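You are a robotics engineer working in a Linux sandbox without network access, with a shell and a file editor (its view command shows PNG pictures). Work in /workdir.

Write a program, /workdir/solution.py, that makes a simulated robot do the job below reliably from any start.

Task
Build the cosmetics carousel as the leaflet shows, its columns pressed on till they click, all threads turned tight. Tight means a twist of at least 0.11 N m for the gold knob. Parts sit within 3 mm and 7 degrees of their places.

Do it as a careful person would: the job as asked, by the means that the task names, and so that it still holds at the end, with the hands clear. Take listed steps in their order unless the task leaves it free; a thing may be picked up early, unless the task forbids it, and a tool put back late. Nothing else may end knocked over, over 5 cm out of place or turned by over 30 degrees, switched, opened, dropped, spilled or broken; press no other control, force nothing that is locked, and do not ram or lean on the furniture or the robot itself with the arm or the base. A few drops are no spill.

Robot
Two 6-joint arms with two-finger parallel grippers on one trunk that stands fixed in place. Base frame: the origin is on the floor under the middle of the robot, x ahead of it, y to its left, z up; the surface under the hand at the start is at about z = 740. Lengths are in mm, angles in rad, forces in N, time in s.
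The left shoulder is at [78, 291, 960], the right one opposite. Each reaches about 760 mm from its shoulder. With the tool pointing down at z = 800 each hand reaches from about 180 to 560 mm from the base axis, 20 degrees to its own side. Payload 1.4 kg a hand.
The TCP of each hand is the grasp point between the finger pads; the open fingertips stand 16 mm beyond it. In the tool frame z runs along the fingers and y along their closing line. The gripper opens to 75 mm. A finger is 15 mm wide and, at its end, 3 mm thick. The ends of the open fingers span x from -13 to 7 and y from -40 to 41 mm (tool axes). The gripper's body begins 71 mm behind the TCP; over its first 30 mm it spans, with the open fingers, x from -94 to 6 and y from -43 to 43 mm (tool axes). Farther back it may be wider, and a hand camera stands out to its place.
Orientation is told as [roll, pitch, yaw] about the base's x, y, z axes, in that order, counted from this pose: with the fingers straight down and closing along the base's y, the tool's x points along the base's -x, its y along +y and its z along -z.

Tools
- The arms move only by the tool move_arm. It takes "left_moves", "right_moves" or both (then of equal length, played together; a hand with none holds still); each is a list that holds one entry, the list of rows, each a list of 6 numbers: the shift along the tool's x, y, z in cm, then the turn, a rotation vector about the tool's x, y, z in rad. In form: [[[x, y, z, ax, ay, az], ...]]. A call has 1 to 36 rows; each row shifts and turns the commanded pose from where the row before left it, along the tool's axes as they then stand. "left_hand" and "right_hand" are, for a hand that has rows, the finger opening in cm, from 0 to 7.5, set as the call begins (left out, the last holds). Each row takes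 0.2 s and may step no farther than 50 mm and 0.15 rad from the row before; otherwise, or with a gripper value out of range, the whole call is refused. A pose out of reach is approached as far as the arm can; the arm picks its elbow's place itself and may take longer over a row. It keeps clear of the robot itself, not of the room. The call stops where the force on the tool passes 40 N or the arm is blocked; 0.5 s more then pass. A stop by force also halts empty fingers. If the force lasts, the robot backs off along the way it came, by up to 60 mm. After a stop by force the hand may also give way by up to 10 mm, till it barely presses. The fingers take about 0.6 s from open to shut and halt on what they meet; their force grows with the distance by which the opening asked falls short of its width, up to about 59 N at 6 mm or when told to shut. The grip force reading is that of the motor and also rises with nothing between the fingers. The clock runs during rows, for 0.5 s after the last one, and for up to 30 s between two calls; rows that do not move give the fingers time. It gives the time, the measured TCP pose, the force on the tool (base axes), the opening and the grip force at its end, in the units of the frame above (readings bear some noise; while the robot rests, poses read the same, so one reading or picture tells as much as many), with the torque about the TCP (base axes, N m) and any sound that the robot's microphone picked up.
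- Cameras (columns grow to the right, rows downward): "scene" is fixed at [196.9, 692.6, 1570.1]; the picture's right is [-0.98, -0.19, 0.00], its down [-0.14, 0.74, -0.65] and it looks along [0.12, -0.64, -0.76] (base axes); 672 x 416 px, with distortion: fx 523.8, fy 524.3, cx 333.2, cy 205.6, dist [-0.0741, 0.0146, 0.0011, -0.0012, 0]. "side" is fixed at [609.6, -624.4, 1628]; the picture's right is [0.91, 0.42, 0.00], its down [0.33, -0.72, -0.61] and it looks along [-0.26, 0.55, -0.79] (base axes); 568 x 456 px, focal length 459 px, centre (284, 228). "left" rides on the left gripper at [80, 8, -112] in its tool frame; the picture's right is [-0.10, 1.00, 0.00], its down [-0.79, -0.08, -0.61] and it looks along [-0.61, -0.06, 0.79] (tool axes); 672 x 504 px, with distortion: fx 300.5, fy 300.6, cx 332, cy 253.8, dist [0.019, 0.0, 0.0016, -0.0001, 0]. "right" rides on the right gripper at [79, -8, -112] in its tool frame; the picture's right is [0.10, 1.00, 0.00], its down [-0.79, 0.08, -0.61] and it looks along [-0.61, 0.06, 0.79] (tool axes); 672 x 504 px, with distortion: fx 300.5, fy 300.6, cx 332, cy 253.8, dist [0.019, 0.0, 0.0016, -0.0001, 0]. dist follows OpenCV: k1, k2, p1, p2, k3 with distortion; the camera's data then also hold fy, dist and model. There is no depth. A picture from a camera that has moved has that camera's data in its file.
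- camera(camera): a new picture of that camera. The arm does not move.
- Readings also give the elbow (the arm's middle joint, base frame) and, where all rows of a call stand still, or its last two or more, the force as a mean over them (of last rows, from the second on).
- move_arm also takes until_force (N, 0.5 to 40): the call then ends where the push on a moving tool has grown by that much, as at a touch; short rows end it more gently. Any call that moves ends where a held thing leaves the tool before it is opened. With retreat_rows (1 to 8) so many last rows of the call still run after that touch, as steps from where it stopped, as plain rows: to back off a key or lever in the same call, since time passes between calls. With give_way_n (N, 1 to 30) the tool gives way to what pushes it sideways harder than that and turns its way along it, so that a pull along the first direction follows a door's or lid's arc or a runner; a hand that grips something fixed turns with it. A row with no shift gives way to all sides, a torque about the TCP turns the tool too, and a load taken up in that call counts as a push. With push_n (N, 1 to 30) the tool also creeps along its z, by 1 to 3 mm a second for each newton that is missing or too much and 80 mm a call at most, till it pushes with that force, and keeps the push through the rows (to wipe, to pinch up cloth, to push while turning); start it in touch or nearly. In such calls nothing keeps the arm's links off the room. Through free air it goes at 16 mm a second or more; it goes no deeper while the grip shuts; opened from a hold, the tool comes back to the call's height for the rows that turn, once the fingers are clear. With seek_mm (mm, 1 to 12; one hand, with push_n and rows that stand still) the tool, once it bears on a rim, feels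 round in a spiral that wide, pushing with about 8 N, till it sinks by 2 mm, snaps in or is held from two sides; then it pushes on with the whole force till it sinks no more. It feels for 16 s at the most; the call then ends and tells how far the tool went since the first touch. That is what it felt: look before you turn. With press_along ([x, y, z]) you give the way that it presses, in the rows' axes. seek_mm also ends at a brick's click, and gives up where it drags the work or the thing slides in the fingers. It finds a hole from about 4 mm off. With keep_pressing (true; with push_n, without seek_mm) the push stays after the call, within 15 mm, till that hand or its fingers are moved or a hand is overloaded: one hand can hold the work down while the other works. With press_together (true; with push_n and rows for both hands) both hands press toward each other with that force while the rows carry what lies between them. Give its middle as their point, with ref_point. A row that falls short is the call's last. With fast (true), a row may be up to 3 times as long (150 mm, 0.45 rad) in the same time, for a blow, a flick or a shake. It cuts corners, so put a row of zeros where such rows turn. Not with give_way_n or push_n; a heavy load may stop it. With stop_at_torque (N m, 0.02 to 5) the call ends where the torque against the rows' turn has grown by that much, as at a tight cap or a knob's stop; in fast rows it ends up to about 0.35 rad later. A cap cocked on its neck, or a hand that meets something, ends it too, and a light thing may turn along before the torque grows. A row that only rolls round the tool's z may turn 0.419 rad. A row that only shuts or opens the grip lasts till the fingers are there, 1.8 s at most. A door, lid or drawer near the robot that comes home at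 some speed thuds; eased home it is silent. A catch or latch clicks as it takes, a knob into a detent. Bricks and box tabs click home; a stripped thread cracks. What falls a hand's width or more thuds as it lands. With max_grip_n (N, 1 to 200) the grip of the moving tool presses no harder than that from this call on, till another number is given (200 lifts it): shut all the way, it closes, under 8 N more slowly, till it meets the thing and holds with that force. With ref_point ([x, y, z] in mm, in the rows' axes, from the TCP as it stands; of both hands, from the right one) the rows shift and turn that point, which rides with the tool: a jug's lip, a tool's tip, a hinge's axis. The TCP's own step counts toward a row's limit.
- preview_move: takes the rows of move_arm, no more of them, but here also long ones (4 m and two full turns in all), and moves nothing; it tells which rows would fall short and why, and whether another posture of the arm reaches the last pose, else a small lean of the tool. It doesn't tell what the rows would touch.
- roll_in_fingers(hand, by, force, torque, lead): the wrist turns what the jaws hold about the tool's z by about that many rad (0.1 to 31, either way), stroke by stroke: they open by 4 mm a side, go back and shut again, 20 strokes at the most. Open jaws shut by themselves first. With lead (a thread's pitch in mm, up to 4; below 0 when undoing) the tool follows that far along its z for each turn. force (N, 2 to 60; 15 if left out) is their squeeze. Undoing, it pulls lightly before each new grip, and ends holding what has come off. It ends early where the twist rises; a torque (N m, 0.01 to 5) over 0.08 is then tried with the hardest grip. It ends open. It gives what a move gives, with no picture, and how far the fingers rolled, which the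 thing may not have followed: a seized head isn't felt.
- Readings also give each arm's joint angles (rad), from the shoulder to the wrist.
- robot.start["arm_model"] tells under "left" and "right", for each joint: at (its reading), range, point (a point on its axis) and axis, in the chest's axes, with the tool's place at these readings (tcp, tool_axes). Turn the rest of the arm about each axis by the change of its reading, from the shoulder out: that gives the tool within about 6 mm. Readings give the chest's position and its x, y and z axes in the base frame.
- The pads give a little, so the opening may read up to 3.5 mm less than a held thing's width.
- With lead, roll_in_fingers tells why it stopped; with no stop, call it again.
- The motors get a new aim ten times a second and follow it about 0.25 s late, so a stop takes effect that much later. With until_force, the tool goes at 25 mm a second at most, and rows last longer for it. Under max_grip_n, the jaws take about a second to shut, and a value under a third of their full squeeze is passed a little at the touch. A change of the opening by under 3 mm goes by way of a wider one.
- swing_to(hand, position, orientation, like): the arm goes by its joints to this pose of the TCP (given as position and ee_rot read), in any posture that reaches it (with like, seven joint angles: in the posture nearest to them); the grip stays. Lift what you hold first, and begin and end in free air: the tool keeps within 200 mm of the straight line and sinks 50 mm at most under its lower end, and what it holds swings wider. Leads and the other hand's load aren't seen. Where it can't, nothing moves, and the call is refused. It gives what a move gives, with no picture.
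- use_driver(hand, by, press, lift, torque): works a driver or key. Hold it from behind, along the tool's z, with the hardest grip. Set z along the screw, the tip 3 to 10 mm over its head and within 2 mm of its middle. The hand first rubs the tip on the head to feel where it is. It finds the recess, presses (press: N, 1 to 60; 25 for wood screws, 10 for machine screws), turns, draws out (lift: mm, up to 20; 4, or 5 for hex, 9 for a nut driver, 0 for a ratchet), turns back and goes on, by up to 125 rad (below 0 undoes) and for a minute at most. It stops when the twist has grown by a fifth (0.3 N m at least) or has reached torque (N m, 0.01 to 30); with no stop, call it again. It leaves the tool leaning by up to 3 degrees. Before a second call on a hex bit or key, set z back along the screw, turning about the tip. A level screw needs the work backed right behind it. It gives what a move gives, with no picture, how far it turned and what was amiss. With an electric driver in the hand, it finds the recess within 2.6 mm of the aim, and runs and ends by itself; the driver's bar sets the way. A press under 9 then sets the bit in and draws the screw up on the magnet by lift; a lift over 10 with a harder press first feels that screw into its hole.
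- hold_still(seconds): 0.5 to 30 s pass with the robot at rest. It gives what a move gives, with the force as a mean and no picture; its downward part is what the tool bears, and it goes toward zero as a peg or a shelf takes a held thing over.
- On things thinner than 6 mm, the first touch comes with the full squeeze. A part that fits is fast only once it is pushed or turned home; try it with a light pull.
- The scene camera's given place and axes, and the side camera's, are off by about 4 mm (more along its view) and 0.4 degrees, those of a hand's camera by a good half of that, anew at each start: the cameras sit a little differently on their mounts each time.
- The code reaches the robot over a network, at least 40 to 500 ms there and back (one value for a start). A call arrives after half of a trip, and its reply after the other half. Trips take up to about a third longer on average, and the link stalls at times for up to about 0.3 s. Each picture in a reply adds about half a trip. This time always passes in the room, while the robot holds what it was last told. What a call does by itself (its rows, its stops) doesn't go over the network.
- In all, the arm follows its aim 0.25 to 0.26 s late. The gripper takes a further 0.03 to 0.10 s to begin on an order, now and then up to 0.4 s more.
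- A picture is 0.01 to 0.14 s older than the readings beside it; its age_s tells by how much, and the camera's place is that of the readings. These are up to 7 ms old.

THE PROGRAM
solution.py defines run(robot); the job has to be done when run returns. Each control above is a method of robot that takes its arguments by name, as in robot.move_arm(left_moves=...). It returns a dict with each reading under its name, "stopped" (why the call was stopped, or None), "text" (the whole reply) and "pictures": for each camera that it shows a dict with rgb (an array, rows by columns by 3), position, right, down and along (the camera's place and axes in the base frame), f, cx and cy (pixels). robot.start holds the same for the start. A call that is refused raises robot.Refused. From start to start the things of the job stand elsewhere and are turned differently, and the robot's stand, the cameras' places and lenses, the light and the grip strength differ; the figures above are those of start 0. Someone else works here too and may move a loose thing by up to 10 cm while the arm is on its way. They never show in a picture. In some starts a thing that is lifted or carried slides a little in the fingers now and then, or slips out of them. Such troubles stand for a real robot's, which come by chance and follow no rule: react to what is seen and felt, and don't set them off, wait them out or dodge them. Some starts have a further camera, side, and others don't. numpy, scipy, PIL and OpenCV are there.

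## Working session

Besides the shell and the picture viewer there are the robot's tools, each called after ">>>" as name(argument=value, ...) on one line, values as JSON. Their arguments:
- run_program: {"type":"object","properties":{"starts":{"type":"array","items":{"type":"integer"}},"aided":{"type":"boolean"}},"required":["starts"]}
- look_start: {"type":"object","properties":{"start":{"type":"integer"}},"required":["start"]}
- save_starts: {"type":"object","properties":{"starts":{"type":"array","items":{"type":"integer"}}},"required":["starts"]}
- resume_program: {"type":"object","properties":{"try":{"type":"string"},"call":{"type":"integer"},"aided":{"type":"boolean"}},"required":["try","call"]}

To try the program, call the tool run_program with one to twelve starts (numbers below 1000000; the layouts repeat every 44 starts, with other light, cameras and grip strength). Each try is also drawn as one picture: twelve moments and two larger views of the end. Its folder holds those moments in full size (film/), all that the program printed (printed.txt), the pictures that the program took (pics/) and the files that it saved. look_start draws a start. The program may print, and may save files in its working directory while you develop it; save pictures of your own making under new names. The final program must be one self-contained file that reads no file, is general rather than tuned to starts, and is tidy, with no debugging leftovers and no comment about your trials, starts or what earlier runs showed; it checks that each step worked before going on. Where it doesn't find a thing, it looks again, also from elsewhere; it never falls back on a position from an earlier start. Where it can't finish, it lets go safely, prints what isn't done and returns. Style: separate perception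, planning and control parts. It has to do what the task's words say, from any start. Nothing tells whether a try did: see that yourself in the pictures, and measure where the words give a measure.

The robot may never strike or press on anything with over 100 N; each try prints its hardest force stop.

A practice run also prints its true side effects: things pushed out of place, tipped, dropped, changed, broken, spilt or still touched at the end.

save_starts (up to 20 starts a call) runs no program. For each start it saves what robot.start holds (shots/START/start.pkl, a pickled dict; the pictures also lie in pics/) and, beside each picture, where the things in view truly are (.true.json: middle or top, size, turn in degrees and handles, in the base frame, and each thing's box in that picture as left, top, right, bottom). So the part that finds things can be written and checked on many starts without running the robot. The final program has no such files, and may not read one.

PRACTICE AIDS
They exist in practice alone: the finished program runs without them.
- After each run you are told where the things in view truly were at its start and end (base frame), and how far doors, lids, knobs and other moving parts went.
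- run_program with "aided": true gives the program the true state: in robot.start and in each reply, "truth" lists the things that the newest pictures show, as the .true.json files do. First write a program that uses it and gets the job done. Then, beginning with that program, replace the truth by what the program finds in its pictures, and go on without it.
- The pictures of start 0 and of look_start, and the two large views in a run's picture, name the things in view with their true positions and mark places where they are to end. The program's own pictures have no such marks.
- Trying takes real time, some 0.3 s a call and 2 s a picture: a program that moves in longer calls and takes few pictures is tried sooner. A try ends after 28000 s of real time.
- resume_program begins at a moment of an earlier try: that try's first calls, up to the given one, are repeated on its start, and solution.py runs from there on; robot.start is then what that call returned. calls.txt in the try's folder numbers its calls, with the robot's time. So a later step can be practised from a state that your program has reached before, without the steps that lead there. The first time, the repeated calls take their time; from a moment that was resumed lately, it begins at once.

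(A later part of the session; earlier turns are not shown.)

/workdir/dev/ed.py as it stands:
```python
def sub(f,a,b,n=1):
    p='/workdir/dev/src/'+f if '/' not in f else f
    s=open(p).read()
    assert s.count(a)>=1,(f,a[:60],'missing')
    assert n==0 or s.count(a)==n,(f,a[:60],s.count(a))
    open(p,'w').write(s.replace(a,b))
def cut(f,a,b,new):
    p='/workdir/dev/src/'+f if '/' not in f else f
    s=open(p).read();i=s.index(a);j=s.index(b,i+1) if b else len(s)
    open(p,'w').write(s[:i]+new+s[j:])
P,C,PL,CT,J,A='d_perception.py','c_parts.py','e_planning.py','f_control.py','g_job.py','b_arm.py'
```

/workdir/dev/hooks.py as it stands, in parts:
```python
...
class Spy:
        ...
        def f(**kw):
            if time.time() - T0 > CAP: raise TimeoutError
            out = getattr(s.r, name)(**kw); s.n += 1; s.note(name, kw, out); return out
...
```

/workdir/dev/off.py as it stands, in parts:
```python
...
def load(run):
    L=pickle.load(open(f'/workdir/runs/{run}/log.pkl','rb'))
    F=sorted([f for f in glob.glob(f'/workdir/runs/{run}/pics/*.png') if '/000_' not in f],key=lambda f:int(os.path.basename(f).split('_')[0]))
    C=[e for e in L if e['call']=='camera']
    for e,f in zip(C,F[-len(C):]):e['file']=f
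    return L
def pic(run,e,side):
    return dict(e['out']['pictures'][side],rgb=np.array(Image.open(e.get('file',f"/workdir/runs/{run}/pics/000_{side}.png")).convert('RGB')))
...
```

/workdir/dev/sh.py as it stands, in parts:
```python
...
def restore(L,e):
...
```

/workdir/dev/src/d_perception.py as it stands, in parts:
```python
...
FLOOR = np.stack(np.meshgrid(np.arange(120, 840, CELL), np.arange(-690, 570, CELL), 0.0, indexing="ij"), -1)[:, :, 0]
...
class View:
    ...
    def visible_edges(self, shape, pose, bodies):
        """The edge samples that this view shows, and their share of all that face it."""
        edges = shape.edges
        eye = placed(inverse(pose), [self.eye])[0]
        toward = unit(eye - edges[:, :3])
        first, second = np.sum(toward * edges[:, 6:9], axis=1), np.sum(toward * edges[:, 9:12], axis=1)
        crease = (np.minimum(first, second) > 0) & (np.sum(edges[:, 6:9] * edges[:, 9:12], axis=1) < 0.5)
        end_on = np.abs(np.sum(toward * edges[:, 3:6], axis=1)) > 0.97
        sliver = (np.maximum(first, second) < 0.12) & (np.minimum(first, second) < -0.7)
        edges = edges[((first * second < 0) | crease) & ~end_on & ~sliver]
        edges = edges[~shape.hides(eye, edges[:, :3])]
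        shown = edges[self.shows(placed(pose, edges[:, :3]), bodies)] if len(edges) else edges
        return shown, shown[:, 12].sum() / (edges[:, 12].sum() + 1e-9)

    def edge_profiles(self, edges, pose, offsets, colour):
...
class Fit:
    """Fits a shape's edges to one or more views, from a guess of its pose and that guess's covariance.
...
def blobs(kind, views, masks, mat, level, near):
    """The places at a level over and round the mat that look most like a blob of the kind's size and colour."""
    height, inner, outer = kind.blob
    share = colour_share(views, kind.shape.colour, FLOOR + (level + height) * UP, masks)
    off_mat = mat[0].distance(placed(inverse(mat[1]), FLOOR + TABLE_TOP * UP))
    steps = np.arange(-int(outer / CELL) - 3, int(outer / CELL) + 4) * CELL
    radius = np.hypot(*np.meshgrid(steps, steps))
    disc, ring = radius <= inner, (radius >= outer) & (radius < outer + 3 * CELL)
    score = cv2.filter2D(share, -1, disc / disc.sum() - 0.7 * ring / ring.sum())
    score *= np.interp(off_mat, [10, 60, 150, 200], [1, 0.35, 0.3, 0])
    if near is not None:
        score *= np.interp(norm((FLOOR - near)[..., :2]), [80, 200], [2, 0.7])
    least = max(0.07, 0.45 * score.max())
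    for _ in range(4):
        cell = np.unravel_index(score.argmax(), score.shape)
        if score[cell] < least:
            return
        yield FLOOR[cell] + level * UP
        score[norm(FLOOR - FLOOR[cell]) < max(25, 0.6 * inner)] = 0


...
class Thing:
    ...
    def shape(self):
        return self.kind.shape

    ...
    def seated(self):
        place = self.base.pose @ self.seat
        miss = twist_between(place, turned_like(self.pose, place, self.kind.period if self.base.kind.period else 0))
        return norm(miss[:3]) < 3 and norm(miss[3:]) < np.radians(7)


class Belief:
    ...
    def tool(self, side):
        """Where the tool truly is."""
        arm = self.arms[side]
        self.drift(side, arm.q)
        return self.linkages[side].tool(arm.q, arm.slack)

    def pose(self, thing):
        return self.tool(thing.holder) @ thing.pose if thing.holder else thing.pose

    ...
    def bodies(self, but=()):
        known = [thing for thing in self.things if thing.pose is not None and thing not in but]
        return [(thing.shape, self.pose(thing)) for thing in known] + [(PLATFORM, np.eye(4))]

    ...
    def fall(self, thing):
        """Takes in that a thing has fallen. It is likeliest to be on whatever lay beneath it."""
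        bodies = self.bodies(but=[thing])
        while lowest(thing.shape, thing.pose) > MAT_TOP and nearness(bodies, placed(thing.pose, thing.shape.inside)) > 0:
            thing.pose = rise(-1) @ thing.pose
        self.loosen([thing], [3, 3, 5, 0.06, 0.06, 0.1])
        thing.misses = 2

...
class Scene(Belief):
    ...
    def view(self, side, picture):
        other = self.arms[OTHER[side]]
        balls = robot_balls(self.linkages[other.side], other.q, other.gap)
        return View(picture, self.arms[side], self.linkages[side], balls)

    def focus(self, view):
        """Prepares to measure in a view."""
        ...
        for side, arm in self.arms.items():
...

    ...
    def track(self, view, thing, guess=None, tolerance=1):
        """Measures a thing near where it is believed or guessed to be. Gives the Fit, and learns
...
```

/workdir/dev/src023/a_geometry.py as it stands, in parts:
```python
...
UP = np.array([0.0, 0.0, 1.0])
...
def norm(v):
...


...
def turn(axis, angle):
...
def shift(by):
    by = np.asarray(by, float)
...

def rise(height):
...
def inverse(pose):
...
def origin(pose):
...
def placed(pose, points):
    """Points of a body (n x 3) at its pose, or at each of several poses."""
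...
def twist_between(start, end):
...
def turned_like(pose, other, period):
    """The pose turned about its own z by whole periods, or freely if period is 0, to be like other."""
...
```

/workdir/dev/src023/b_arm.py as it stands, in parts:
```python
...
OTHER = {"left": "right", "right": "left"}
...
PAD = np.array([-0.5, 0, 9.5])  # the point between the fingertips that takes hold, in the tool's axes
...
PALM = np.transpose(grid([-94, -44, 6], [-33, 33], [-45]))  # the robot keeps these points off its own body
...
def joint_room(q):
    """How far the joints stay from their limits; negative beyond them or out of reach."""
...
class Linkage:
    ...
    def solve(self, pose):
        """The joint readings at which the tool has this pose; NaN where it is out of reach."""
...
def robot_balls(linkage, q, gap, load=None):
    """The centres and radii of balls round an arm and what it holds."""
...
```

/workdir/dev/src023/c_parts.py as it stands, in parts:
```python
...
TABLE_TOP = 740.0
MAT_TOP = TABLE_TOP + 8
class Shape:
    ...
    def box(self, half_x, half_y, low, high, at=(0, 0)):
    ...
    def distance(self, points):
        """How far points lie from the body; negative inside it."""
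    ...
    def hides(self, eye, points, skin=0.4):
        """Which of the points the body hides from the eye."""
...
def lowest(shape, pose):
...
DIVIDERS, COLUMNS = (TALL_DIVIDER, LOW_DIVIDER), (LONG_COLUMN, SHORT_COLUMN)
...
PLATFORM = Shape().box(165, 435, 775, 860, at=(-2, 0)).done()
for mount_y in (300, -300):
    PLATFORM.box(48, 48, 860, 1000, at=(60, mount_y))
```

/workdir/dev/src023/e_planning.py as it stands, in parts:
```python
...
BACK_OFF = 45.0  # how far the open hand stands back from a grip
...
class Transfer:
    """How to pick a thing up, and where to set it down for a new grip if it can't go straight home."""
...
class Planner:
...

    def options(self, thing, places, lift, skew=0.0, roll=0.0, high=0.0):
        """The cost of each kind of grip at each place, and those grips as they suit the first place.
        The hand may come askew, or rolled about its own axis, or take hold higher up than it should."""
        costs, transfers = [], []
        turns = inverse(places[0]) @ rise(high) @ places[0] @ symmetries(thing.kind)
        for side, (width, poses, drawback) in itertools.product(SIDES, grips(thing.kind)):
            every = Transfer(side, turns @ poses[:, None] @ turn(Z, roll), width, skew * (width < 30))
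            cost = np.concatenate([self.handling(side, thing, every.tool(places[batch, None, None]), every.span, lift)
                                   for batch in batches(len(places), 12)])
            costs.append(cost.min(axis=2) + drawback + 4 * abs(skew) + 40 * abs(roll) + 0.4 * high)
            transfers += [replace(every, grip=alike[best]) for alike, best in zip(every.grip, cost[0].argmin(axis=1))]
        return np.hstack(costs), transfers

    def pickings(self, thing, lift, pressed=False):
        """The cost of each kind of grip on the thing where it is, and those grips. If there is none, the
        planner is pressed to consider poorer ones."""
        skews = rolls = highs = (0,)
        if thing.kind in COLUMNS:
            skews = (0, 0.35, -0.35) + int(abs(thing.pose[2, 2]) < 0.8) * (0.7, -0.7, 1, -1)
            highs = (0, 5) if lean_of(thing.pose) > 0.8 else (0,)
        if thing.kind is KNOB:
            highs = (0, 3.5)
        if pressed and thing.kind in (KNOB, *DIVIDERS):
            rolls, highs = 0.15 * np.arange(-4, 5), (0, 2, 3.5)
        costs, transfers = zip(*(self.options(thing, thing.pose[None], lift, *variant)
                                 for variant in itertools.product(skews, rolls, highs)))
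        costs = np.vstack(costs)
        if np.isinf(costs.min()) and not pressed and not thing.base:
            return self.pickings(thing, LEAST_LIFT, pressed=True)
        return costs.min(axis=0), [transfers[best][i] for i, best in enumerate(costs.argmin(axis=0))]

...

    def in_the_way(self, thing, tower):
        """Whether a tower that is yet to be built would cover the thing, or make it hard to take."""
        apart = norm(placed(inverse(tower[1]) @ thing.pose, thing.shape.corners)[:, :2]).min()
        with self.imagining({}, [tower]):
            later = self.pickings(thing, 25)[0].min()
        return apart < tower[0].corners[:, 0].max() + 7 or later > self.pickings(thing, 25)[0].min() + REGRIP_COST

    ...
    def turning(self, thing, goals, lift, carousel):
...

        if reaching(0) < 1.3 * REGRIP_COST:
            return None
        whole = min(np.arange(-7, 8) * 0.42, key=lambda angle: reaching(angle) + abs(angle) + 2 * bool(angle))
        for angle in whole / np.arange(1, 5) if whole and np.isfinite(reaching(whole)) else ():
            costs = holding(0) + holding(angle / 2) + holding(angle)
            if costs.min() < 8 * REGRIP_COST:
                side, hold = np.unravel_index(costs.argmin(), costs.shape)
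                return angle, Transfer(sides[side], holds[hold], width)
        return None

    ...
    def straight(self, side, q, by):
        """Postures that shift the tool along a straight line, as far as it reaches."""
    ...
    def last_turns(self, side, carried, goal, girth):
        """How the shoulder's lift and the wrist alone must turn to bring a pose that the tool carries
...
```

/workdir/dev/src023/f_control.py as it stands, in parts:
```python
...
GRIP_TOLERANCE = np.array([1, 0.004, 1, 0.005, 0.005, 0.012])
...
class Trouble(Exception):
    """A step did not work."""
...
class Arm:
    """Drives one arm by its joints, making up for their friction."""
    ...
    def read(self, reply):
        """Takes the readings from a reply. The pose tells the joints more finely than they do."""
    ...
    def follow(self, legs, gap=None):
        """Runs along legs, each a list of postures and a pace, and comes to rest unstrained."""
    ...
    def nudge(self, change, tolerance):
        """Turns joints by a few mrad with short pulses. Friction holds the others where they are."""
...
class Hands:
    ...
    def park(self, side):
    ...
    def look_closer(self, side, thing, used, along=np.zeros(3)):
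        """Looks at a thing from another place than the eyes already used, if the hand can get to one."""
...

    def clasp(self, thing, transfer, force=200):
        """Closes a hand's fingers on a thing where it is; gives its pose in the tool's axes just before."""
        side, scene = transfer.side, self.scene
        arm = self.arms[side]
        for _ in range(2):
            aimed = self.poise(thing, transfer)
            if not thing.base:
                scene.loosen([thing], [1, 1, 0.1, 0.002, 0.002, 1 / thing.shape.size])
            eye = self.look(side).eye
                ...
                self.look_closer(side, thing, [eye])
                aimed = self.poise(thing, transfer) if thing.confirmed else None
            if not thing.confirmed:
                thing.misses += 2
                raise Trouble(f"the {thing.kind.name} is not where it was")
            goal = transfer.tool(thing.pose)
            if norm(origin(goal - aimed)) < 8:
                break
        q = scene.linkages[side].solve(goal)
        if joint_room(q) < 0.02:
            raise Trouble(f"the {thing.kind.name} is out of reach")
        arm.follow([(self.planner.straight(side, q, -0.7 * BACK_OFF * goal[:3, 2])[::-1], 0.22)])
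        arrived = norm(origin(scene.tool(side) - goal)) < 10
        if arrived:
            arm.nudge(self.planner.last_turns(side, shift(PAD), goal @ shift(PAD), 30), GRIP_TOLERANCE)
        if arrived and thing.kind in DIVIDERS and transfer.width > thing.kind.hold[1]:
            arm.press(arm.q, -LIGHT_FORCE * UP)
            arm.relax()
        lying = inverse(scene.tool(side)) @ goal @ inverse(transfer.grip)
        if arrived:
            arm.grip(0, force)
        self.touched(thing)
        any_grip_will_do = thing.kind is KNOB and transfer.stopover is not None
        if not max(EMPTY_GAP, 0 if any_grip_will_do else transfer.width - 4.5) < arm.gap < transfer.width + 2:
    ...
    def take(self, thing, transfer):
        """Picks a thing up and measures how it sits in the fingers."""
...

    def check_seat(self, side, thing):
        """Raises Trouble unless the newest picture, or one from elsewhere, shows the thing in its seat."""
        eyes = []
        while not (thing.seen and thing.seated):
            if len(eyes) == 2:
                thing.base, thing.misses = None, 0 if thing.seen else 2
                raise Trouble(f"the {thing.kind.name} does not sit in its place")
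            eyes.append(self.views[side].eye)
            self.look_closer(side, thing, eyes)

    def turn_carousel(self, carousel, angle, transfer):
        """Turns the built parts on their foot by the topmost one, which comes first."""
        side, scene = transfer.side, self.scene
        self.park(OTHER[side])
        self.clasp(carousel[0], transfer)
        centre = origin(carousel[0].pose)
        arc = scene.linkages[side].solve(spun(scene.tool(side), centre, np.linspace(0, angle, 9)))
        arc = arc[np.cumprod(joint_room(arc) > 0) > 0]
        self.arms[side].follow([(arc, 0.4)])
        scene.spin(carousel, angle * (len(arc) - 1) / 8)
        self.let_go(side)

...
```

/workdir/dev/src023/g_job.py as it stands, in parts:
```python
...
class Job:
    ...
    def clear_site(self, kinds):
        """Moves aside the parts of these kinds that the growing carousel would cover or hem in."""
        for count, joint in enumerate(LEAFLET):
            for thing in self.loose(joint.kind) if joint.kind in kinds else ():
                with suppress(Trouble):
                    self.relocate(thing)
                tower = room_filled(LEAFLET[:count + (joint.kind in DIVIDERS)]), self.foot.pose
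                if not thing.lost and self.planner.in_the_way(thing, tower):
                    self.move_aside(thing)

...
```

View /workdir/dev/m.png

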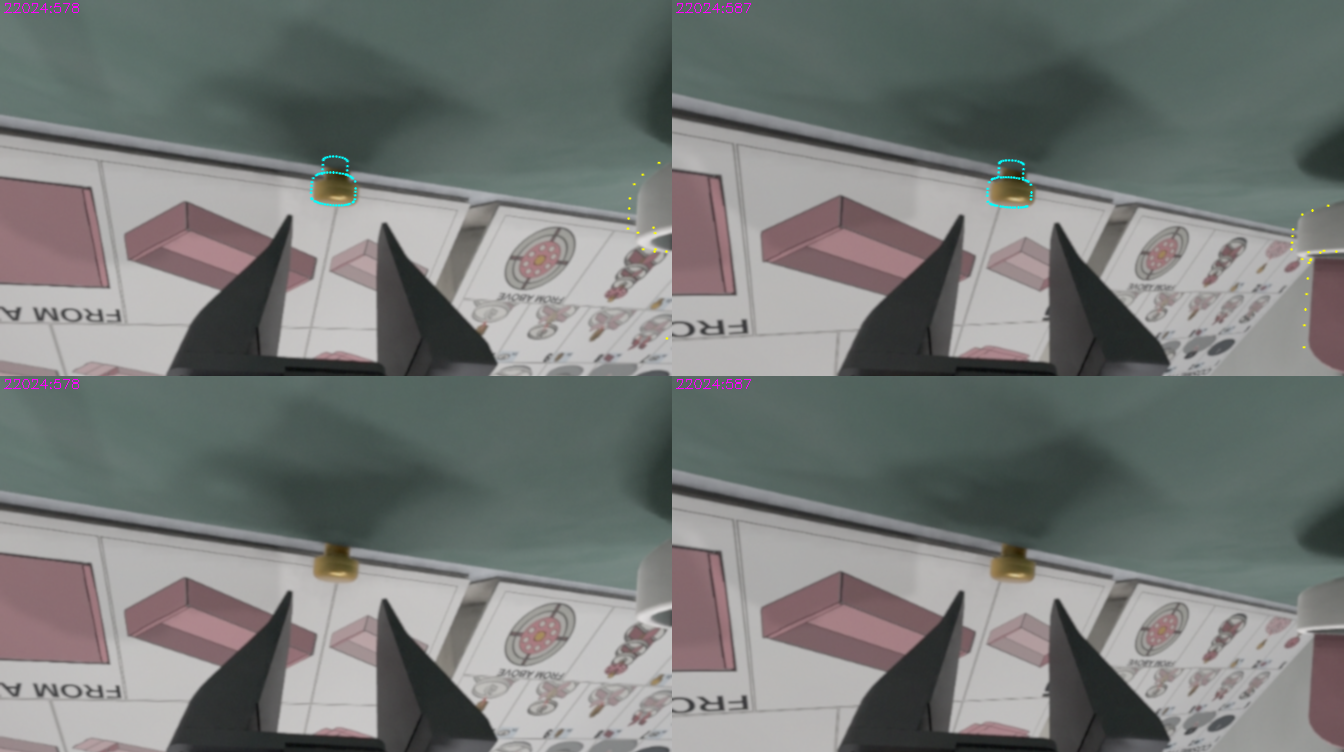

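```bash
cd /workdir; cat > /tmp/e1.py <<'EOF'
exec(open('/workdir/dev/ed.py').read())
sub(P,'''        bodies = self.bodies(but=[thing])
        fit = Fit(thing.shape, guess, doubt, [view], bodies)''','''        bodies = self.bodies(but=[thing]) + [(self.mat[0], rise(-1.5) @ self.mat[1])]
        fit = Fit(thing.shape, guess, doubt, [view], bodies)''')
EOF
python /tmp/e1.py
cat > dev/kk.py <<'EOF'
import sys;_a=sys.argv[:];sys.argv=['x']
exec(open('/workdir/dev/sh.py').read())
for arg in _a[1:]:
    run,ns,i=arg.split(':');L=load(run)
    for n in map(int,ns.split(',')):
        e=[e for e in L if 'state' in e and e['n']>=n][0];sc=restore(L,e).scene;v=sc.view(e['side'],pic(run,e,e['side']));t=sc.things[int(i)]
        sc.focus(v);f=sc.track(v,t);print(run,n,t.seen,'sup %.2f shown %.2f spread %.1f'%(f.support,f.shown,f.spread),origin(f.pose),f.pose[2,:3],'offmat',sc.mat[0].distance(placed(inverse(sc.mat[1]),[origin(f.pose)*[1,1,0]+[0,0,700]])))
EOF
python dev/kk.py 023_start22024:578,587,602,614,617,626,636:19
```

```text
023_start22024 578 True sup 0.72 shown 0.79 spread 3.2 [717.03 -97.23 738.37] [0.04 0.03 1.  ] offmat [11.03]
023_start22024 587 False sup 0.50 shown 0.75 spread 3.3 [713.49 -98.73 736.97] [-0. -0.  1.] offmat [7.49]
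023_start22024 602 True sup 0.51 shown 0.76 spread 3.8 [718.56 -99.42 736.44] [0.08 0.03 1.  ] offmat [12.56]
023_start22024 614 False sup 0.32 shown 0.89 spread 3.9 [730.35 -85.91 741.52] [-0.78  0.23  0.58] offmat [24.35]
023_start22024 617 False sup 0.49 shown 1.00 spread 1.7 [728.37 -86.61 743.44] [-0.79  0.2   0.58] offmat [22.37]
023_start22024 626 False sup 0.49 shown 0.76 spread 3.6 [714.61 -97.85 736.94] [-0.01  0.    1.  ] offmat [8.61]
023_start22024 636 True sup 0.60 shown 0.84 spread 1.0 [717.22 -97.71 739.65] [0. 0. 1.] offmat [11.22]
```

```bash
cd /workdir; cp dev/src/d_perception.py /tmp/dp.bak; cat > /tmp/e1.py <<'EOF'
exec(open('/workdir/dev/ed.py').read())
sub(P,'''        edges = edges[~shape.hides(eye, edges[:, :3])]
''','''        edges = edges[~shape.hides(eye, edges[:, :3])]
        if shape.colour == "gold":  # its outline doesn't show against itself
            edges = edges[~shape.hides(2 * edges[:, :3] - eye, edges[:, :3], 1.2) | (edges[:, 13] > 0)]
''')
EOF
python /tmp/e1.py; python dev/kk.py 023_start22024:578,587,602,614,617,626,636,643,646:19; cat dev/rs.py; grep -h "gk19\*\?!" runs/023_*/trace.txt runs/02[01]_*/trace.txt | grep -o "gk19\*\?![0-9:/]*" | tr '\n' ' '
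```

```text
023_start22024 578 True sup 0.77 shown 0.78 spread 3.2 [717.31 -97.14 738.24] [0.06 0.03 1.  ] offmat [11.31]
023_start22024 587 True sup 0.53 shown 0.75 spread 3.3 [713.93 -98.51 737.  ] [-0. -0.  1.] offmat [7.93]
023_start22024 602 False sup 0.47 shown 0.73 spread 3.8 [718.87 -99.31 736.04] [0.14 0.05 0.99] offmat [12.87]
023_start22024 614 False sup 0.32 shown 0.89 spread 3.9 [730.35 -85.91 741.52] [-0.78  0.23  0.58] offmat [24.35]
023_start22024 617 False sup 0.49 shown 1.00 spread 1.7 [728.37 -86.61 743.44] [-0.79  0.2   0.58] offmat [22.37]
023_start22024 626 True sup 0.71 shown 0.81 spread 3.6 [717.57 -96.83 738.82] [-0.  0.  1.] offmat [11.57]
023_start22024 636 True sup 0.65 shown 0.83 spread 1.0 [717.27 -97.68 739.66] [0. 0. 1.] offmat [11.27]
023_start22024 643 True sup 0.82 shown 0.76 spread 1.4 [714.2  -98.63 768.67] [-0.05 -0.01  1.  ] offmat [8.2]
023_start22024 646 True sup 0.81 shown 0.74 spread 1.1 [ 526.07   12.53 1004.97] [0.01 0.01 1.  ] offmat [-48.]
# rs.py RUN... : replays the survey with the current code; saves dev/sur/LAYOUT.sur
exec(open('/workdir/dev/off.py').read())
def replay(run):
    L=load(run);C=[e for e in L if e['call']=='camera'];st=dict(L[0]['out']);st['pictures']={s:pic(run,L[0],s) for s in SIDES}
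    def picture(s):
        e=C.pop([c['side'] for c in C].index(s.side));vars(s).update(q=e['q'],slack=e['slack'],gap=e['gap']);return pic(run,e,s.side)
    Arm.picture=picture;Arm.follow=lambda *a:None;V=[];ov=Scene.view
    def view(s,*a):V.append(ov(s,*a));return V[-1]
    Scene.view=view;job=Job(types.SimpleNamespace(start=st,Refused=OSError));job.hands.survey();Scene.view=ov
    return job,V[3::2],L
def crops(sc,V,t,c=None,n=8):
    c=placed(t.pose,[t.shape.centre])[0] if c is None else c;ims=[]
    for v in sorted(V,key=lambda v:norm(v.eye-c)):
        u=v.project(c).astype(int)
        if 0<u[0]<672 and 0<u[1]<362 and v.beside_robot[u[1],u[0]]:ims.append(cv2.getRectSubPix(draw(v,[(t.shape,t.pose)] if t.pose is not None else [],4,False),(160,160),(4.*u[0],4.*u[1])))
    return (ims+[np.zeros((160,160,3),np.uint8)]*n)[:n]
if sys.argv[0].endswith('rs.py'):
  ims=[];show=None
  for run in sys.argv[1:]:
    if run.isupper():show=eval(run);continue
    t0=time.time();job,V,L=replay(run);sc=job.scene;n=int(run.split('start')[1])%44
    pickle.dump(dict(poses=[t.pose for t in sc.things if not t.base],mat=sc.mat[1],half=sc.mat[0].boxes[0][1]),open(f'/workdir/dev/sur/{n}.sur','wb'))
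    pickle.dump(([(v.side,v.q,v.slack) for v in V],{k:l.errors for k,l in sc.linkages.items()},[t.pose for t in sc.things],sc.covariance),open(f'/tmp/{run}.st','wb'))
    tr=[x for e in L[:30] for x in e['out'].get('truth') or []];o=[]
    for t in sc.things:
        a=''.join(w[0] for w in t.kind.name.split())
        if t.pose is None:o.append(a+':LOST')
        elif not t.base and lean_of(t.pose)>.1:o.append(f'{a}:{origin(t.pose).round()} lean{np.degrees(lean_of(t.pose)):.0f} low{lowest(t.shape,t.pose):.0f}')
        elif tr and t.kind is not SHORT_COLUMN and norm(err(t,tr))>10 and not t.base:o.append(f'{a}:err{err(t,tr).round()}')
    print(run,n,round(time.time()-t0),*o)
    if show:ims+=crops(sc,V,[t for t in sc.things if t.kind is show][-1]) if [t for t in sc.things if t.kind is show][-1].pose is not None else []
  if ims:sheet(ims,8)
gk19!:43/100 gk19!:38/100 gk19!:43/100 gk19!:47/100 gk19!:38/100 gk19!:37/100 gk19!:39/100 gk19!:37/100 gk19!:47/100 gk19!:41/24 gk19!:57/100 gk19!:62/100 gk19!:30/100 gk19!:29/100 gk19!:0/0 gk19!:0/0 gk19!:0/0 gk19!:0/0 gk19!:0/0 gk19!:0/0 gk19!:36/69 gk19!:41/68 gk19!:0/0 gk19!:31/63 gk19!:0/0 gk19!:31/65 gk19!:0/0 gk19!:3/100 gk19!:32/25 gk19!:11/78 gk19!:0/31 gk19!:14/87 gk19!:7/31 gk19!:12/100 gk19!:30/25 gk19!:12/99 gk19!:35/24 gk19!:14/100 gk19!:36/100 gk19!:48/100 gk19!:46/100 gk19!:40/100 gk19!:62/100 gk19!:36/100 gk19!:28/100 gk19!:37/100 gk19!:29/100 gk19!:67/100 gk19!:49/100 gk19!:47/86 gk19!:0/0 gk19!:0/0 gk19!:0/0 gk19!:0/0 gk19!:0/0 gk19!:51/100 gk19!:48/100 gk19!:0/0 gk19!:0/0 gk19!:0/0 gk19!:20/100 gk19!:14/44 gk19!:0/0 gk19!:0/0 gk19!:0/0 gk19!:46/74 gk19!:40/77 gk19!:36/100 gk19!:0/0 gk19!:0/0 gk19!:36/100 gk19!:48/100 gk19!:0/0 gk19!:0/0 gk19!:43/57 gk19!:46/100 gk19!:46/100 gk19!:46/100 gk19!:0/0 gk19!:0/0 gk19!:0/0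 gk19!:0/0 gk19!:0/0 gk19!:0/0 gk19!:0/0 gk19!:0/0 gk19!:0/0 gk19!:0/0 gk19!:0/0 gk19!:0/0 gk19!:0/0 gk19!:0/0 gk19!:0/0 gk19!:0/0 gk19!:0/0 gk19!:0/0 gk19!:0/0 gk19!:47/100 gk19!:34/100 gk19!:32/100 gk19!:34/29 gk19!:0/0 gk19!:0/0 gk19!:0/0 gk19!:0/0 gk19!:0/0 gk19!:0/0 gk19!:0/0 gk19!:0/0 gk19!:0/0 gk19!:0/0 gk19!:0/0 gk19!:0/0 gk19!:0/0 gk19!:0/0 gk19!:0/0 gk19!:0/0 gk19!:0/0 gk19!:0/0 gk19!:0/0 gk19!:0/0 gk19!:43/90 gk19!:0/0 gk19!:0/0 gk19!:0/0 gk19!:44/100 gk19!:45/100 gk19!:40/100 
```

```bash
cd /workdir; cat > /tmp/e2.py <<'EOF'
exec(open('/workdir/dev/ed.py').read())
# 1 check_seat
cut(CT,'    def check_seat(','    def turn_carousel(','''    def check_seat(self, side, thing):
        """Raises Trouble if the pictures show the thing out of its seat, or the seat empty. Unless the newest
        one shows it seated, the hands first look from elsewhere."""
        eyes = []
        for looker in (side, side, OTHER[side], OTHER[side]):
            if thing.seen and thing.seated:
                return
            eyes.append(self.views[looker].eye)
            if looker != side:
                with suppress(Trouble):
                    self.park(side)
            self.look_closer(looker, thing, eyes)
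        if thing.lost or not thing.seated:
            thing.base, thing.misses = None, 0 if thing.seen else 2
            raise Trouble(f"the {thing.kind.name} does not sit in its place")

''')
sub(P,'''        place = self.base.pose @ self.seat
        miss = twist_between(place, turned_like(self.pose, place, self.kind.period if self.base.kind.period else 0))
        return norm(miss[:3]) < 3 and norm(miss[3:]) < np.radians(7)''','''        """Whether the thing is in its place. A round base's spin is known only roughly."""
        period = self.kind.period if self.base.kind.period else 0
        misses = [twist_between(place, turned_like(self.pose, place, period))
                  for place in self.base.pose @ turn(Z, [-0.05, 0, 0.05]) @ self.seat]
        return any(norm(miss[:3]) < 3 and norm(miss[3:]) < np.radians(7) for miss in misses)''')
# 2 leaflet
sub(P,'''    off_mat = mat[0].distance(placed(inverse(mat[1]), FLOOR + TABLE_TOP * UP))
''','''    cells = placed(inverse(mat[1]), FLOOR + TABLE_TOP * UP)
''')
sub(P,'''    score *= np.interp(off_mat, [10, 60, 150, 200], [1, 0.35, 0.3, 0])
''','''    score *= np.interp(mat[0].distance(cells), [10, 60, 150, 200], [1, 0.35, 0.3, 0])
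    if kind in DIVIDERS:  # the leaflets beyond the mat show their likeness
        score *= cells[..., 0] < mat[0].corners[:, 0].max() + 20
''')
# 3 reach
sub(PL,'''    def options(self, thing, places, lift, skew=0.0, roll=0.0, high=0.0):
        """The cost of each kind of grip at each place, and those grips as they suit the first place.
        The hand may come askew, or rolled about its own axis, or take hold higher up than it should."""''','''    def options(self, thing, places, lift, skew=0.0, roll=0.0, high=0.0, short=0.0):
        """The cost of each kind of grip at each place, and those grips as they suit the first place. The hand
        may come askew or rolled about its own axis, take hold higher up than it should, or stop short."""''')
sub(PL,'''turns @ poses[:, None] @ turn(Z, roll), width''','''turns @ poses[:, None] @ turn(Z, roll) @ rise(-short), width''')
sub(PL,'''40 * abs(roll) + 0.4 * high)''','''40 * abs(roll) + 0.4 * high + 3 * short)''')
sub(PL,'''        skews = rolls = highs = (0,)
''','''        skews = rolls = highs = shorts = (0,)
''')
sub(PL,'''            rolls, highs = 0.15 * np.arange(-4, 5), (0, 2, 3.5)
''','''            rolls, highs = 0.15 * np.arange(-4, 5), (0, 2, 3.5)
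        if pressed:
            shorts = (0, 3.5, 7) if thing.kind in COLUMNS else (0, 3.5)
''')
sub(PL,'itertools.product(skews, rolls, highs)','itertools.product(skews, rolls, highs, shorts)')
sub(CT,'''        q = scene.linkages[side].solve(goal)
        if joint_room(q) < 0.02:
            raise Trouble(f"the {thing.kind.name} is out of reach")
        arm.follow([(self.planner.straight(side, q, -0.7 * BACK_OFF * goal[:3, 2])[::-1], 0.22)])
        arrived = norm(origin(scene.tool(side) - goal)) < 10
        if arrived:
            arm.nudge(self.planner.last_turns(side, shift(PAD), goal @ shift(PAD), 30), GRIP_TOLERANCE)
''','''        arrived = self.advance(side, goal)
''')
sub(CT,'''    def clasp(self,''','''    def advance(self, side, goal):
        """Takes a poised hand on to its goal, or as near as the arm reaches; tells whether it got there."""
        arm, linkage = self.arms[side], self.scene.linkages[side]
        ends = [end for end in goal @ rise(-np.arange(6)) if joint_room(linkage.solve(end)) > 0.025]
        if not ends:
            raise Trouble(f"the {side} arm does not reach that far")
        arm.follow([(self.planner.straight(side, linkage.solve(ends[0]), -0.7 * BACK_OFF * goal[:3, 2])[::-1], 0.22)])
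        arrived = norm(origin(self.scene.tool(side) - ends[0])) < 14
        if arrived:
            arm.nudge(self.planner.last_turns(side, shift(PAD), ends[0] @ shift(PAD), 30), GRIP_TOLERANCE)
        return arrived

    def clasp(self,''')
EOF
python /tmp/e2.py; grep -n "TRANSFER sc\|TROUBLE\|SEARCH sc" runs/023_start22039/trace.txt | head -30 | cut -c1-150; cat dev/pl2.py; grep -B8 -A3 "did not close on the medium" runs/023_*/trace.txt | cut -c1-170
```

```text
303:440 903s TRANSFER sc17 [ 712. -135.  751.] r 49 tilt 46  incl 0 via [-1.  0.  0.]
305:444 914s TROUBLE the short column is out of reach
306:444 914s TRANSFER sc18 [ 706. -301.  750.] r 22 tilt 47  incl -1 via [-1.  0.  0.]
314:464 995s TRANSFER sc18 [356. 112. 757.] l 22 tilt 20  incl 0 
351:519 1116s TROUBLE no hand can bring the short column to its place
354:525 1142s SEARCH sc17 (array([ 711., -134.,  750.]), array([-1.  ,  0.01, -0.01]))
356:528 1150s SEARCH sc17 (array([ 711., -135.,  751.]), array([-1.  ,  0.01, -0.01]))
365:545 1190s TROUBLE no hand can bring the short column to its place
368:551 1214s SEARCH sc17 (array([ 712., -135.,  751.]), array([-1.  ,  0.01, -0.01]))
370:554 1222s SEARCH sc17 (array([ 711., -136.,  752.]), array([-1.  ,  0.03, -0.01]))
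371:554 1222s TRANSFER sc17 [ 711. -136.  752.] r 49 tilt 46  incl 1 via [-1.  0.  0.]
373:557 1238s TROUBLE the short column is out of reach
374:557 1238s TROUBLE no hand can bring the short column to its place
377:563 1265s SEARCH sc17 (array([ 712., -135.,  751.]), array([-1.  ,  0.01, -0.02]))
379:566 1273s SEARCH sc17 (array([ 712., -135.,  750.]), array([-1.  ,  0.02, -0.01]))
380:566 1273s TRANSFER sc17 [ 712. -135.  750.] r 49 tilt 46  incl 0 via [-1.  0.  0.]
382:569 1293s TROUBLE the short column is out of reach
383:569 1293s TROUBLE no hand can bring the short column to its place
386:575 1318s SEARCH sc17 (array([ 712., -134.,  750.]), array([-1.  ,  0.01, -0.02]))
388:578 1327s SEARCH sc17 (array([ 712., -135.,  750.]), array([-1.  ,  0.01, -0.01]))
389:578 1327s TROUBLE no hand can bring the short column to its place
392:584 1356s SEARCH sc17 (array([ 712., -134.,  750.]), array([-1.  ,  0.02, -0.01]))
394:587 1365s SEARCH sc17 (array([ 712., -134.,  750.]), array([-1.  ,  0.02,  0.  ]))
395:587 1365s TRANSFER sc17 [ 712. -134.  750.] r 49 tilt 46  incl 0 via [-1.  0.  0.]
397:590 1385s TROUBLE the short column is out of reach
398:590 1385s TROUBLE no hand can bring the short column to its place
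401:596 1413s SEARCH sc17 (array([ 712., -134.,  750.]), array([-1.  ,  0.01, -0.01]))
403:599 1422s SEARCH sc17 (array([ 711., -136.,  751.]), array([-1.  ,  0.02, -0.  ]))
404:599 1422s TRANSFER sc17 [ 711. -136.  751.] r 49 tilt 46  incl 0 via [-1.  0.  0.]
406:602 1440s TROUBLE the short column is out of reach
exec(open('/workdir/dev/sh.py').read().split("if __name__")[0])
for run in sys.argv[1:]:
    L=load(run)
    S=[e for e in L if 'state' in e and e['state']['things'][19][2] is not None]
    for e in S[-1:]:
        T=e['state']['things'];o=[]
        for i in (1,16,2,17,14,18,3,19):
            p,h,b,seat,seen,m=T[i]
            if b is None: continue
            place=T[b][0]@seat;w=origin(p-place);o.append('%d:%4.1f,%4.1f,%4.1f'%(i,*w))
        print(run[9:],' '.join(o),'|',' '.join('%.1f'%(T[i][0][2,3]-T[0][0][2,3]) for i in (1,16,2,17,14,18,3,19)))
runs/023_start22030/trace.txt-382 710s TROUBLE the right arm stopped: out of reach
runs/023_start22030/trace.txt-382 710s TRANSFER ld13 [ 237. -275.  751.] r 4 tilt 8  incl 2 
runs/023_start22030/trace.txt-384 712s   REPLY {'right hand out of reach, approached as far as the arm can': "row 2 (row 2: the arm would meet the robot's body; short by 
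runs/023_start22030/trace.txt-385 713s TROUBLE the right arm stopped: out of reach
runs/023_start22030/trace.txt-385 713s TRANSFER mt2 [ 391. -137.  859.] r 14 tilt 0  incl 0 
runs/023_start22030/trace.txt-388 721s   look r mt2:86/86
runs/023_start22030/trace.txt-390 725s   grip (49.4,) 49.2
runs/023_start22030/trace.txt-392 728s   look r mt2:84/85
runs/023_start22030/trace.txt:392 728s TROUBLE the fingers did not close on the medium tray
runs/023_start22030/trace.txt-392 728s TRANSFER mt2 [ 392. -138.  859.] r 14 tilt 0  incl 0 
runs/023_start22030/trace.txt-395 736s   look r mt2:79/83
runs/023_start22030/trace.txt-397 740s   grip (48.9,) 49.2
runs/023_start22030/trace.txt-399 743s   look r mt2:78/83
runs/023_start22030/trace.txt:399 743s TROUBLE the fingers did not close on the medium tray
runs/023_start22030/trace.txt-399 743s TRANSFER mt2 [ 392. -137.  859.] r 14 tilt 0  incl 0 
runs/023_start22030/trace.txt-402 750s   look r mt2:82/84
runs/023_start22030/trace.txt-403 754s   turns [ -0.4   7.3 -13.5   2.2]
```

```bash
cd /workdir; for f in runs/02[0-3]_*/trace.txt; do grep -A7 "TRANSFER mt2 .* 8[56][0-9]\.\]" $f | grep "TRANSFER\|grip (0\|TROUBLE\|SPIN" | cut -d' ' -f3- | tr '\n' '|' | cut -c1-420 | sed "s|^|${f:5:14} |"; done | grep TRANSFER; sed -n '/^37[0-9] /,/^385 /p' runs/023_start22030/trace.txt | cut -c1-260
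```

```text
023_start22021 TRANSFER mt2 [500. -17. 858.] r 14 tilt 23  incl 0 |  grip (0, 200) 13.6|SPIN 60|TRANSFER ld11 [ 290. -140.  752.] r 4 tilt 23  incl 0 |
023_start22022 TRANSFER mt2 [ 576. -157.  858.] r 14 tilt 60  incl 0 |  grip (0, 200) 13.0|SPIN 48|TRANSFER ld12 [ 446. -268.  751.] r 4 tilt 22  incl 0 |
023_start22030 TRANSFER mt2 [ 391. -137.  859.] r 14 tilt 0  incl 0 |TROUBLE the fingers did not close on the medium tray|TRANSFER mt2 [ 392. -138.  859.] r 14 tilt 0  incl 0 |TROUBLE the fingers did not close on the medium tray|TRANSFER mt2 [ 392. -137.  859.] r 14 tilt 0  incl 0 |  grip (0, 200) 13.1|SPIN -72|TRANSFER ld13 [ 237. -275.  751.] r 4 tilt 23  incl 2 |
371 690s   grip (17.2,) 17.2
373 693s   look l mt2:73/67
374 693s   look r mt2:85/72
374 693s OK [ 0.71  0.19  0.68  0.31 -1.26  0.02]
374 693s CHECKPOINT ld12
376 700s TRANSFER ld13 [ 237. -275.  751.] r 4 tilt 8  incl 2 
378 706s   REPLY {'right hand out of reach, approached as far as the arm can': "row 21 (row 21: the arm would meet the robot's body; short by 8.0 mm and 0.052 rad)"} None
379 707s TROUBLE the right arm stopped: out of reach
379 707s TRANSFER ld13 [ 237. -275.  751.] r 4 tilt 8  incl 2 
381 709s   REPLY {'right hand out of reach, approached as far as the arm can': "row 3 (row 3: the arm would meet the robot's body; short by 8.0 mm and 0.052 rad)"} None
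382 710s TROUBLE the right arm stopped: out of reach
382 710s TRANSFER ld13 [ 237. -275.  751.] r 4 tilt 8  incl 2 
384 712s   REPLY {'right hand out of reach, approached as far as the arm can': "row 2 (row 2: the arm would meet the robot's body; short by 6.0 mm and 0.035 rad)"} None
385 713s TROUBLE the right arm stopped: out of reach
```

```bash
cd /workdir; cat > /tmp/pm.py <<'EOF'
import sys;sys.argv=['x']
exec(open('/workdir/dev/sh.py').read())
for run in sorted(os.listdir('runs')):
    if not os.path.exists(f'runs/{run}/trace.txt') or "meet the robot" not in open(f'runs/{run}/trace.txt').read():continue
    try:L=pickle.load(open(f'runs/{run}/log.pkl','rb'))
    except Exception:continue
    for e in L:
        for k,v in e['out'].items():
            if 'out of reach' in k and 'meet' in v:
                side=k.split()[0];a=Arm(types.SimpleNamespace(start=e['out']),side,[]);T=a.nominal.tool(a.q)
                c,r=robot_balls(a.nominal,a.q,a.gap)
                d=PLATFORM.distance(c)-r
                print(run,e['n'],side,origin(T).round(),a.q,'palm',PLATFORM.distance(placed(T,PALM)).round(),'balls',d.min().round(1),d.argmin(),v[-32:])
EOF
python /tmp/pm.py
```

```text
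014_start14 74 right [ 208. -394.  803.] [-0.75  0.01  2.6   0.54  0.02  0.93] palm [49. 88.  8. 74. 14. 79.] balls 0.8 66  short by 10.0 mm and 0.052 rad)
017_start8814 480 right [ 372. -163.  953.] [0.51 0.4  1.46 1.48 0.44 1.84] palm [258. 315. 242. 292. 218. 269.] balls 65.1 0 ; short by 9.0 mm and 0.017 rad)
017_start8814 606 right [ 207. -401.  814.] [-0.61 -0.15  2.65  0.57 -0.25 -1.26] palm [129.  89.  90.  49.  51.  10.] balls 8.8 47 dy; short by 4.0 mm and 0.0 rad)
017_start8814 613 right [ 206. -402.  826.] [-0.62 -0.18  2.62  0.64 -0.26 -1.27] palm [131.  93.  90.  52.  51.  12.] balls 12.2 43 dy; short by 8.0 mm and 0.0 rad)
018_start13225 268 left [238. -78. 815.] [-1.18  0.69  1.55  0.97  0.11  1.94] palm [12. 11. 37. 38. 86. 88.] balls 15.2 50 dy; short by 9.0 mm and 0.0 rad)
018_start13225 293 left [237. -77. 814.] [-1.19  0.69  1.55  0.97  0.11  1.94] palm [12. 10. 36. 37. 85. 86.] balls 14.2 50 dy; short by 9.0 mm and 0.0 rad)
023_start22030 378 right [ 241. -275.  838.] [ 0.11 -0.09  2.5   0.64 -0.04 -0.03] palm [174. 165. 124. 116.  76.  67.] balls 16.3 31 ; short by 8.0 mm and 0.052 rad)
023_start22030 381 right [ 241. -276.  837.] [ 0.1  -0.1   2.51  0.63 -0.04 -0.02] palm [173. 165. 124. 116.  74.  67.] balls 15.7 31 ; short by 8.0 mm and 0.052 rad)
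023_start22030 384 right [ 240. -276.  837.] [ 0.1  -0.1   2.51  0.63 -0.04 -0.02] palm [173. 165. 123. 116.  74.  67.] balls 15.2 31 ; short by 6.0 mm and 0.035 rad)
```

```bash
cd /workdir; cat > /tmp/e3.py <<'EOF'
exec(open('/workdir/dev/ed.py').read())
sub(C,'PLATFORM.box(48, 48, 860, 1000, at=(60, mount_y))','PLATFORM.box(66, 66, 860, 1000, at=(60, mount_y))')
sub(PL,'return angle, Transfer(sides[side], holds[hold], width)','return angle, Transfer(sides[side], holds[hold], width, spare=-4)')
sub(PL,'''        """Whether a tower that is yet to be built would cover the thing, or make it hard to take."""
''','''        """Whether the thing has left the mat, or a tower that is yet to be built would cover it or make it
        hard to take."""
        if lowest(thing.shape, thing.pose) < MAT_TOP - 4.5:
            return True
''')
sub(PL,'def in_the_way(','def badly_placed(')
sub(J,'planner.in_the_way(','planner.badly_placed(')
EOF
python /tmp/e3.py; grep -n "does not go in" runs/023_start22014/trace.txt; awk '/does not go in/{print NR}' runs/023_start22014/trace.txt | head -1 | (read n; sed -n "$((n-88)),$((n+26))p" runs/023_start22014/trace.txt | cut -c1-130)
```

```text
188:291 508s TROUBLE the tall divider does not go in
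166 347s   look l lt1:75/64 td6*:87/83
167 347s   look r lt1:87/46 td6*:89/48
167 347s   turns [20.3  2.7  2.1  1.3]
172 354s   turns [21.1  2.2  1.5  2.6]
173 354s   look l lt1:77/64 td6*:87/83
174 354s   look r lt1!:84/45 td6*:90/51
174 354s   turns [21.  -1.9  0.   3.9]
176 358s   turns [20.8  0.4  0.7  1.9]
178 363s   low 1.4 0.7
180 365s   look l lt1:80/61 td6*:89/67
181 365s   look r lt1:83/44 td6*:88/43
181 365s   short 10.6 [-0.6 -0.2  7.5]
181 365s   short 10.6 [-0.6 -0.2  7.5]
185 372s   look l lt1:77/73 td6*:91/83
185 372s ACROSS True [-0.13  0.2   0.24 -0.13 -0.33 -0.12]
188 376s   look l lt1:77/65 td6*:90/83
189 376s   look l lt1:77/65 td6*:90/83
190 376s   look r lt1:81/46 td6*:87/50
190 376s   turns [17.3  3.4 -0.7  4.6]
193 381s   turns [17.8 -0.3  0.2 -0.6]
195 386s   low 1.6 0.5
197 389s   look l lt1:82/60 td6*:86/59
198 389s   look r lt1:83/41 td6*:81/43
198 389s   short 9.0 [0.2 0.5 1.8]
198 389s   short 9.0 [0.2 0.5 1.8]
202 395s   look l lt1:79/69 td6*:87/83
202 395s ACROSS True [-0.05  0.18 -0.33 -0.13  0.01 -0.1 ]
205 399s   look l lt1:79/64 td6*:89/87
206 399s   look l lt1:79/64 td6*:90/87
207 399s   look r lt1:82/45 td6*:86/48
207 399s   turns [15.5  5.1  4.8  1.6]
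211 406s   turns [15.4 -0.7  0.3  1.6]
213 410s   low 2.1 1.6
215 413s   look l lt1:80/60 td6*:92/59
216 413s   look r lt1:86/43 td6*:83/43
216 413s   short 9.7 [0.1 0.3 0.4]
216 413s   short 9.7 [0.1 0.3 0.4]
220 419s   look l lt1:77/69 td6*:92/83
220 419s ACROSS True [ 0.04  0.05 -0.09 -0.05 -0.03 -0.03]
223 424s   look l lt1:79/63 td6*:87/87
224 424s   look l lt1:79/63 td6*:88/87
225 424s   look r lt1:84/45 td6*:85/48
225 424s   turns [16.   2.4 -7.4  0.2]
230 431s   turns [15.7  1.9  0.5 -0. ]
231 431s   look l lt1:78/64 td6*:91/87
232 431s   look r lt1:84/45 td6*:85/51
232 431s   turns [15.9  2.1  1.1 -1.5]
235 436s   turns [15.3 -0.5 -0.3 -1.6]
237 440s   low 1.2 0.3
239 443s   look l lt1:81/58 td6*:80/69
240 443s   look r lt1:87/41 td6*:81/43
240 443s   short 9.3 [0.7 0.3 1.3]
240 443s   short 9.3 [0.7 0.3 1.3]
244 449s   look l lt1:78/67 td6*:89/87
244 449s ACROSS True [-0.26  0.07  0.12 -0.07  0.11 -0.01]
247 454s   look l lt1:77/62 td6*:88/85
248 454s   look l lt1:77/62 td6*:89/83
249 454s   look r lt1:86/45 td6*:78/51
249 454s   turns [14.9  5.8 -6.1 -4. ]
251 458s   turns [14.7 -2.  -0.8 -3.9]
252 458s   look l lt1:78/62 td6*:91/83
253 458s   look r lt1:84/43 td6*:84/51
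253 458s   turns [14.9 -1.9 -1.5 -5.6]
258 465s   turns [14.7  2.1 -1.7  2. ]
259 468s   low 1.2
261 470s   look l lt1:82/55 td6*:76/68
262 470s   look r lt1:85/43 td6*:77/43
262 470s   short 8.9 [-0.4  0.4  1.5]
262 470s   short 8.9 [-0.4  0.4  1.5]
266 476s   look l lt1:79/66 td6*:89/83
266 476s ACROSS True [-0.4   0.09  0.26 -0.1  -0.19  0.  ]
269 481s   look l lt1:79/60 td6*:83/88
270 481s   look l lt1:80/60 td6*:84/85
271 481s   look r lt1:86/45 td6*:87/51
271 481s   turns [10.1  3.  -0.4 -2.9]
275 487s   turns [ 9.6  3.   2.1 -2. ]
276 487s   look l lt1:79/60 td6*:90/85
277 487s   look r lt1:85/43 td6*:87/51
277 487s   turns [10.   1.8  0.9 -2.7]
279 491s   turns [10.1 -0.1  1.  -2.7]
281 495s   low 1.6 0.8
283 498s   look l lt1:82/55 td6*:76/59
284 498s   look r lt1:83/43 td6*:84/43
284 498s   short 9.4 [-0.1  0.5  0.8]
284 498s   short 9.4 [-0.1  0.5  0.8]
288 504s   look l lt1:80/64 td6*:89/88
288 504s ACROSS True [-0.8   0.1   0.08 -0.11 -0.58 -0.  ]
291 508s   look l lt1:77/58 td6*:74/90
291 508s TROUBLE the tall divider does not go in
301 545s   look l lt1:70/66 td6*:94/83
301 545s ACROSS True [-0.89 -0.29  0.56  0.19  0.05  0.16]
302 545s   look l lt1:70/66 td6*:95/83
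303 545s   look r lt1:77/63 td6*:95/51
303 545s   turns [11.   7.1  1.9 -6.9]
308 552s   turns [11.7 -6.   0.5 -2.7]
309 552s   look l lt1:72/67 td6*:85/87
310 552s   look r lt1:76/61 td6*:72/51
310 552s   turns [11.4 -4.3 -0.8 -7.3]
311 555s   turns [11.4  1.1 -0.   1.6]
312 557s   low -0.3
314 560s   look l lt1:76/60 td6*:77/62
315 560s   look r lt1:75/60 td6*:84/36
315 560s   short 1.0 [ 0.5 -0.3  0.3]
315 560s   short 1.0 [ 0.5 -0.3  0.3]
316 562s   press 4 [ 0.2 -0.4  3.1]
318 565s   grip (17.2,) 17.2
320 567s   look l lt1:70/65
321 567s   look r lt1:75/62
321 567s OK [ 0.89  0.26  2.06  0.22  2.36 -0.06]
321 567s CHECKPOINT td6
323 576s TRANSFER td5 [244.  36. 752.] r 4 tilt 0  incl 0 
326 585s   look r lt1:77/60
327 588s   turns [-1.   3.1 -6.2 -3.2]
329 591s   grip (0, 200) 2.9
331 593s   look r lt1:77/63 td5*:86/50
```

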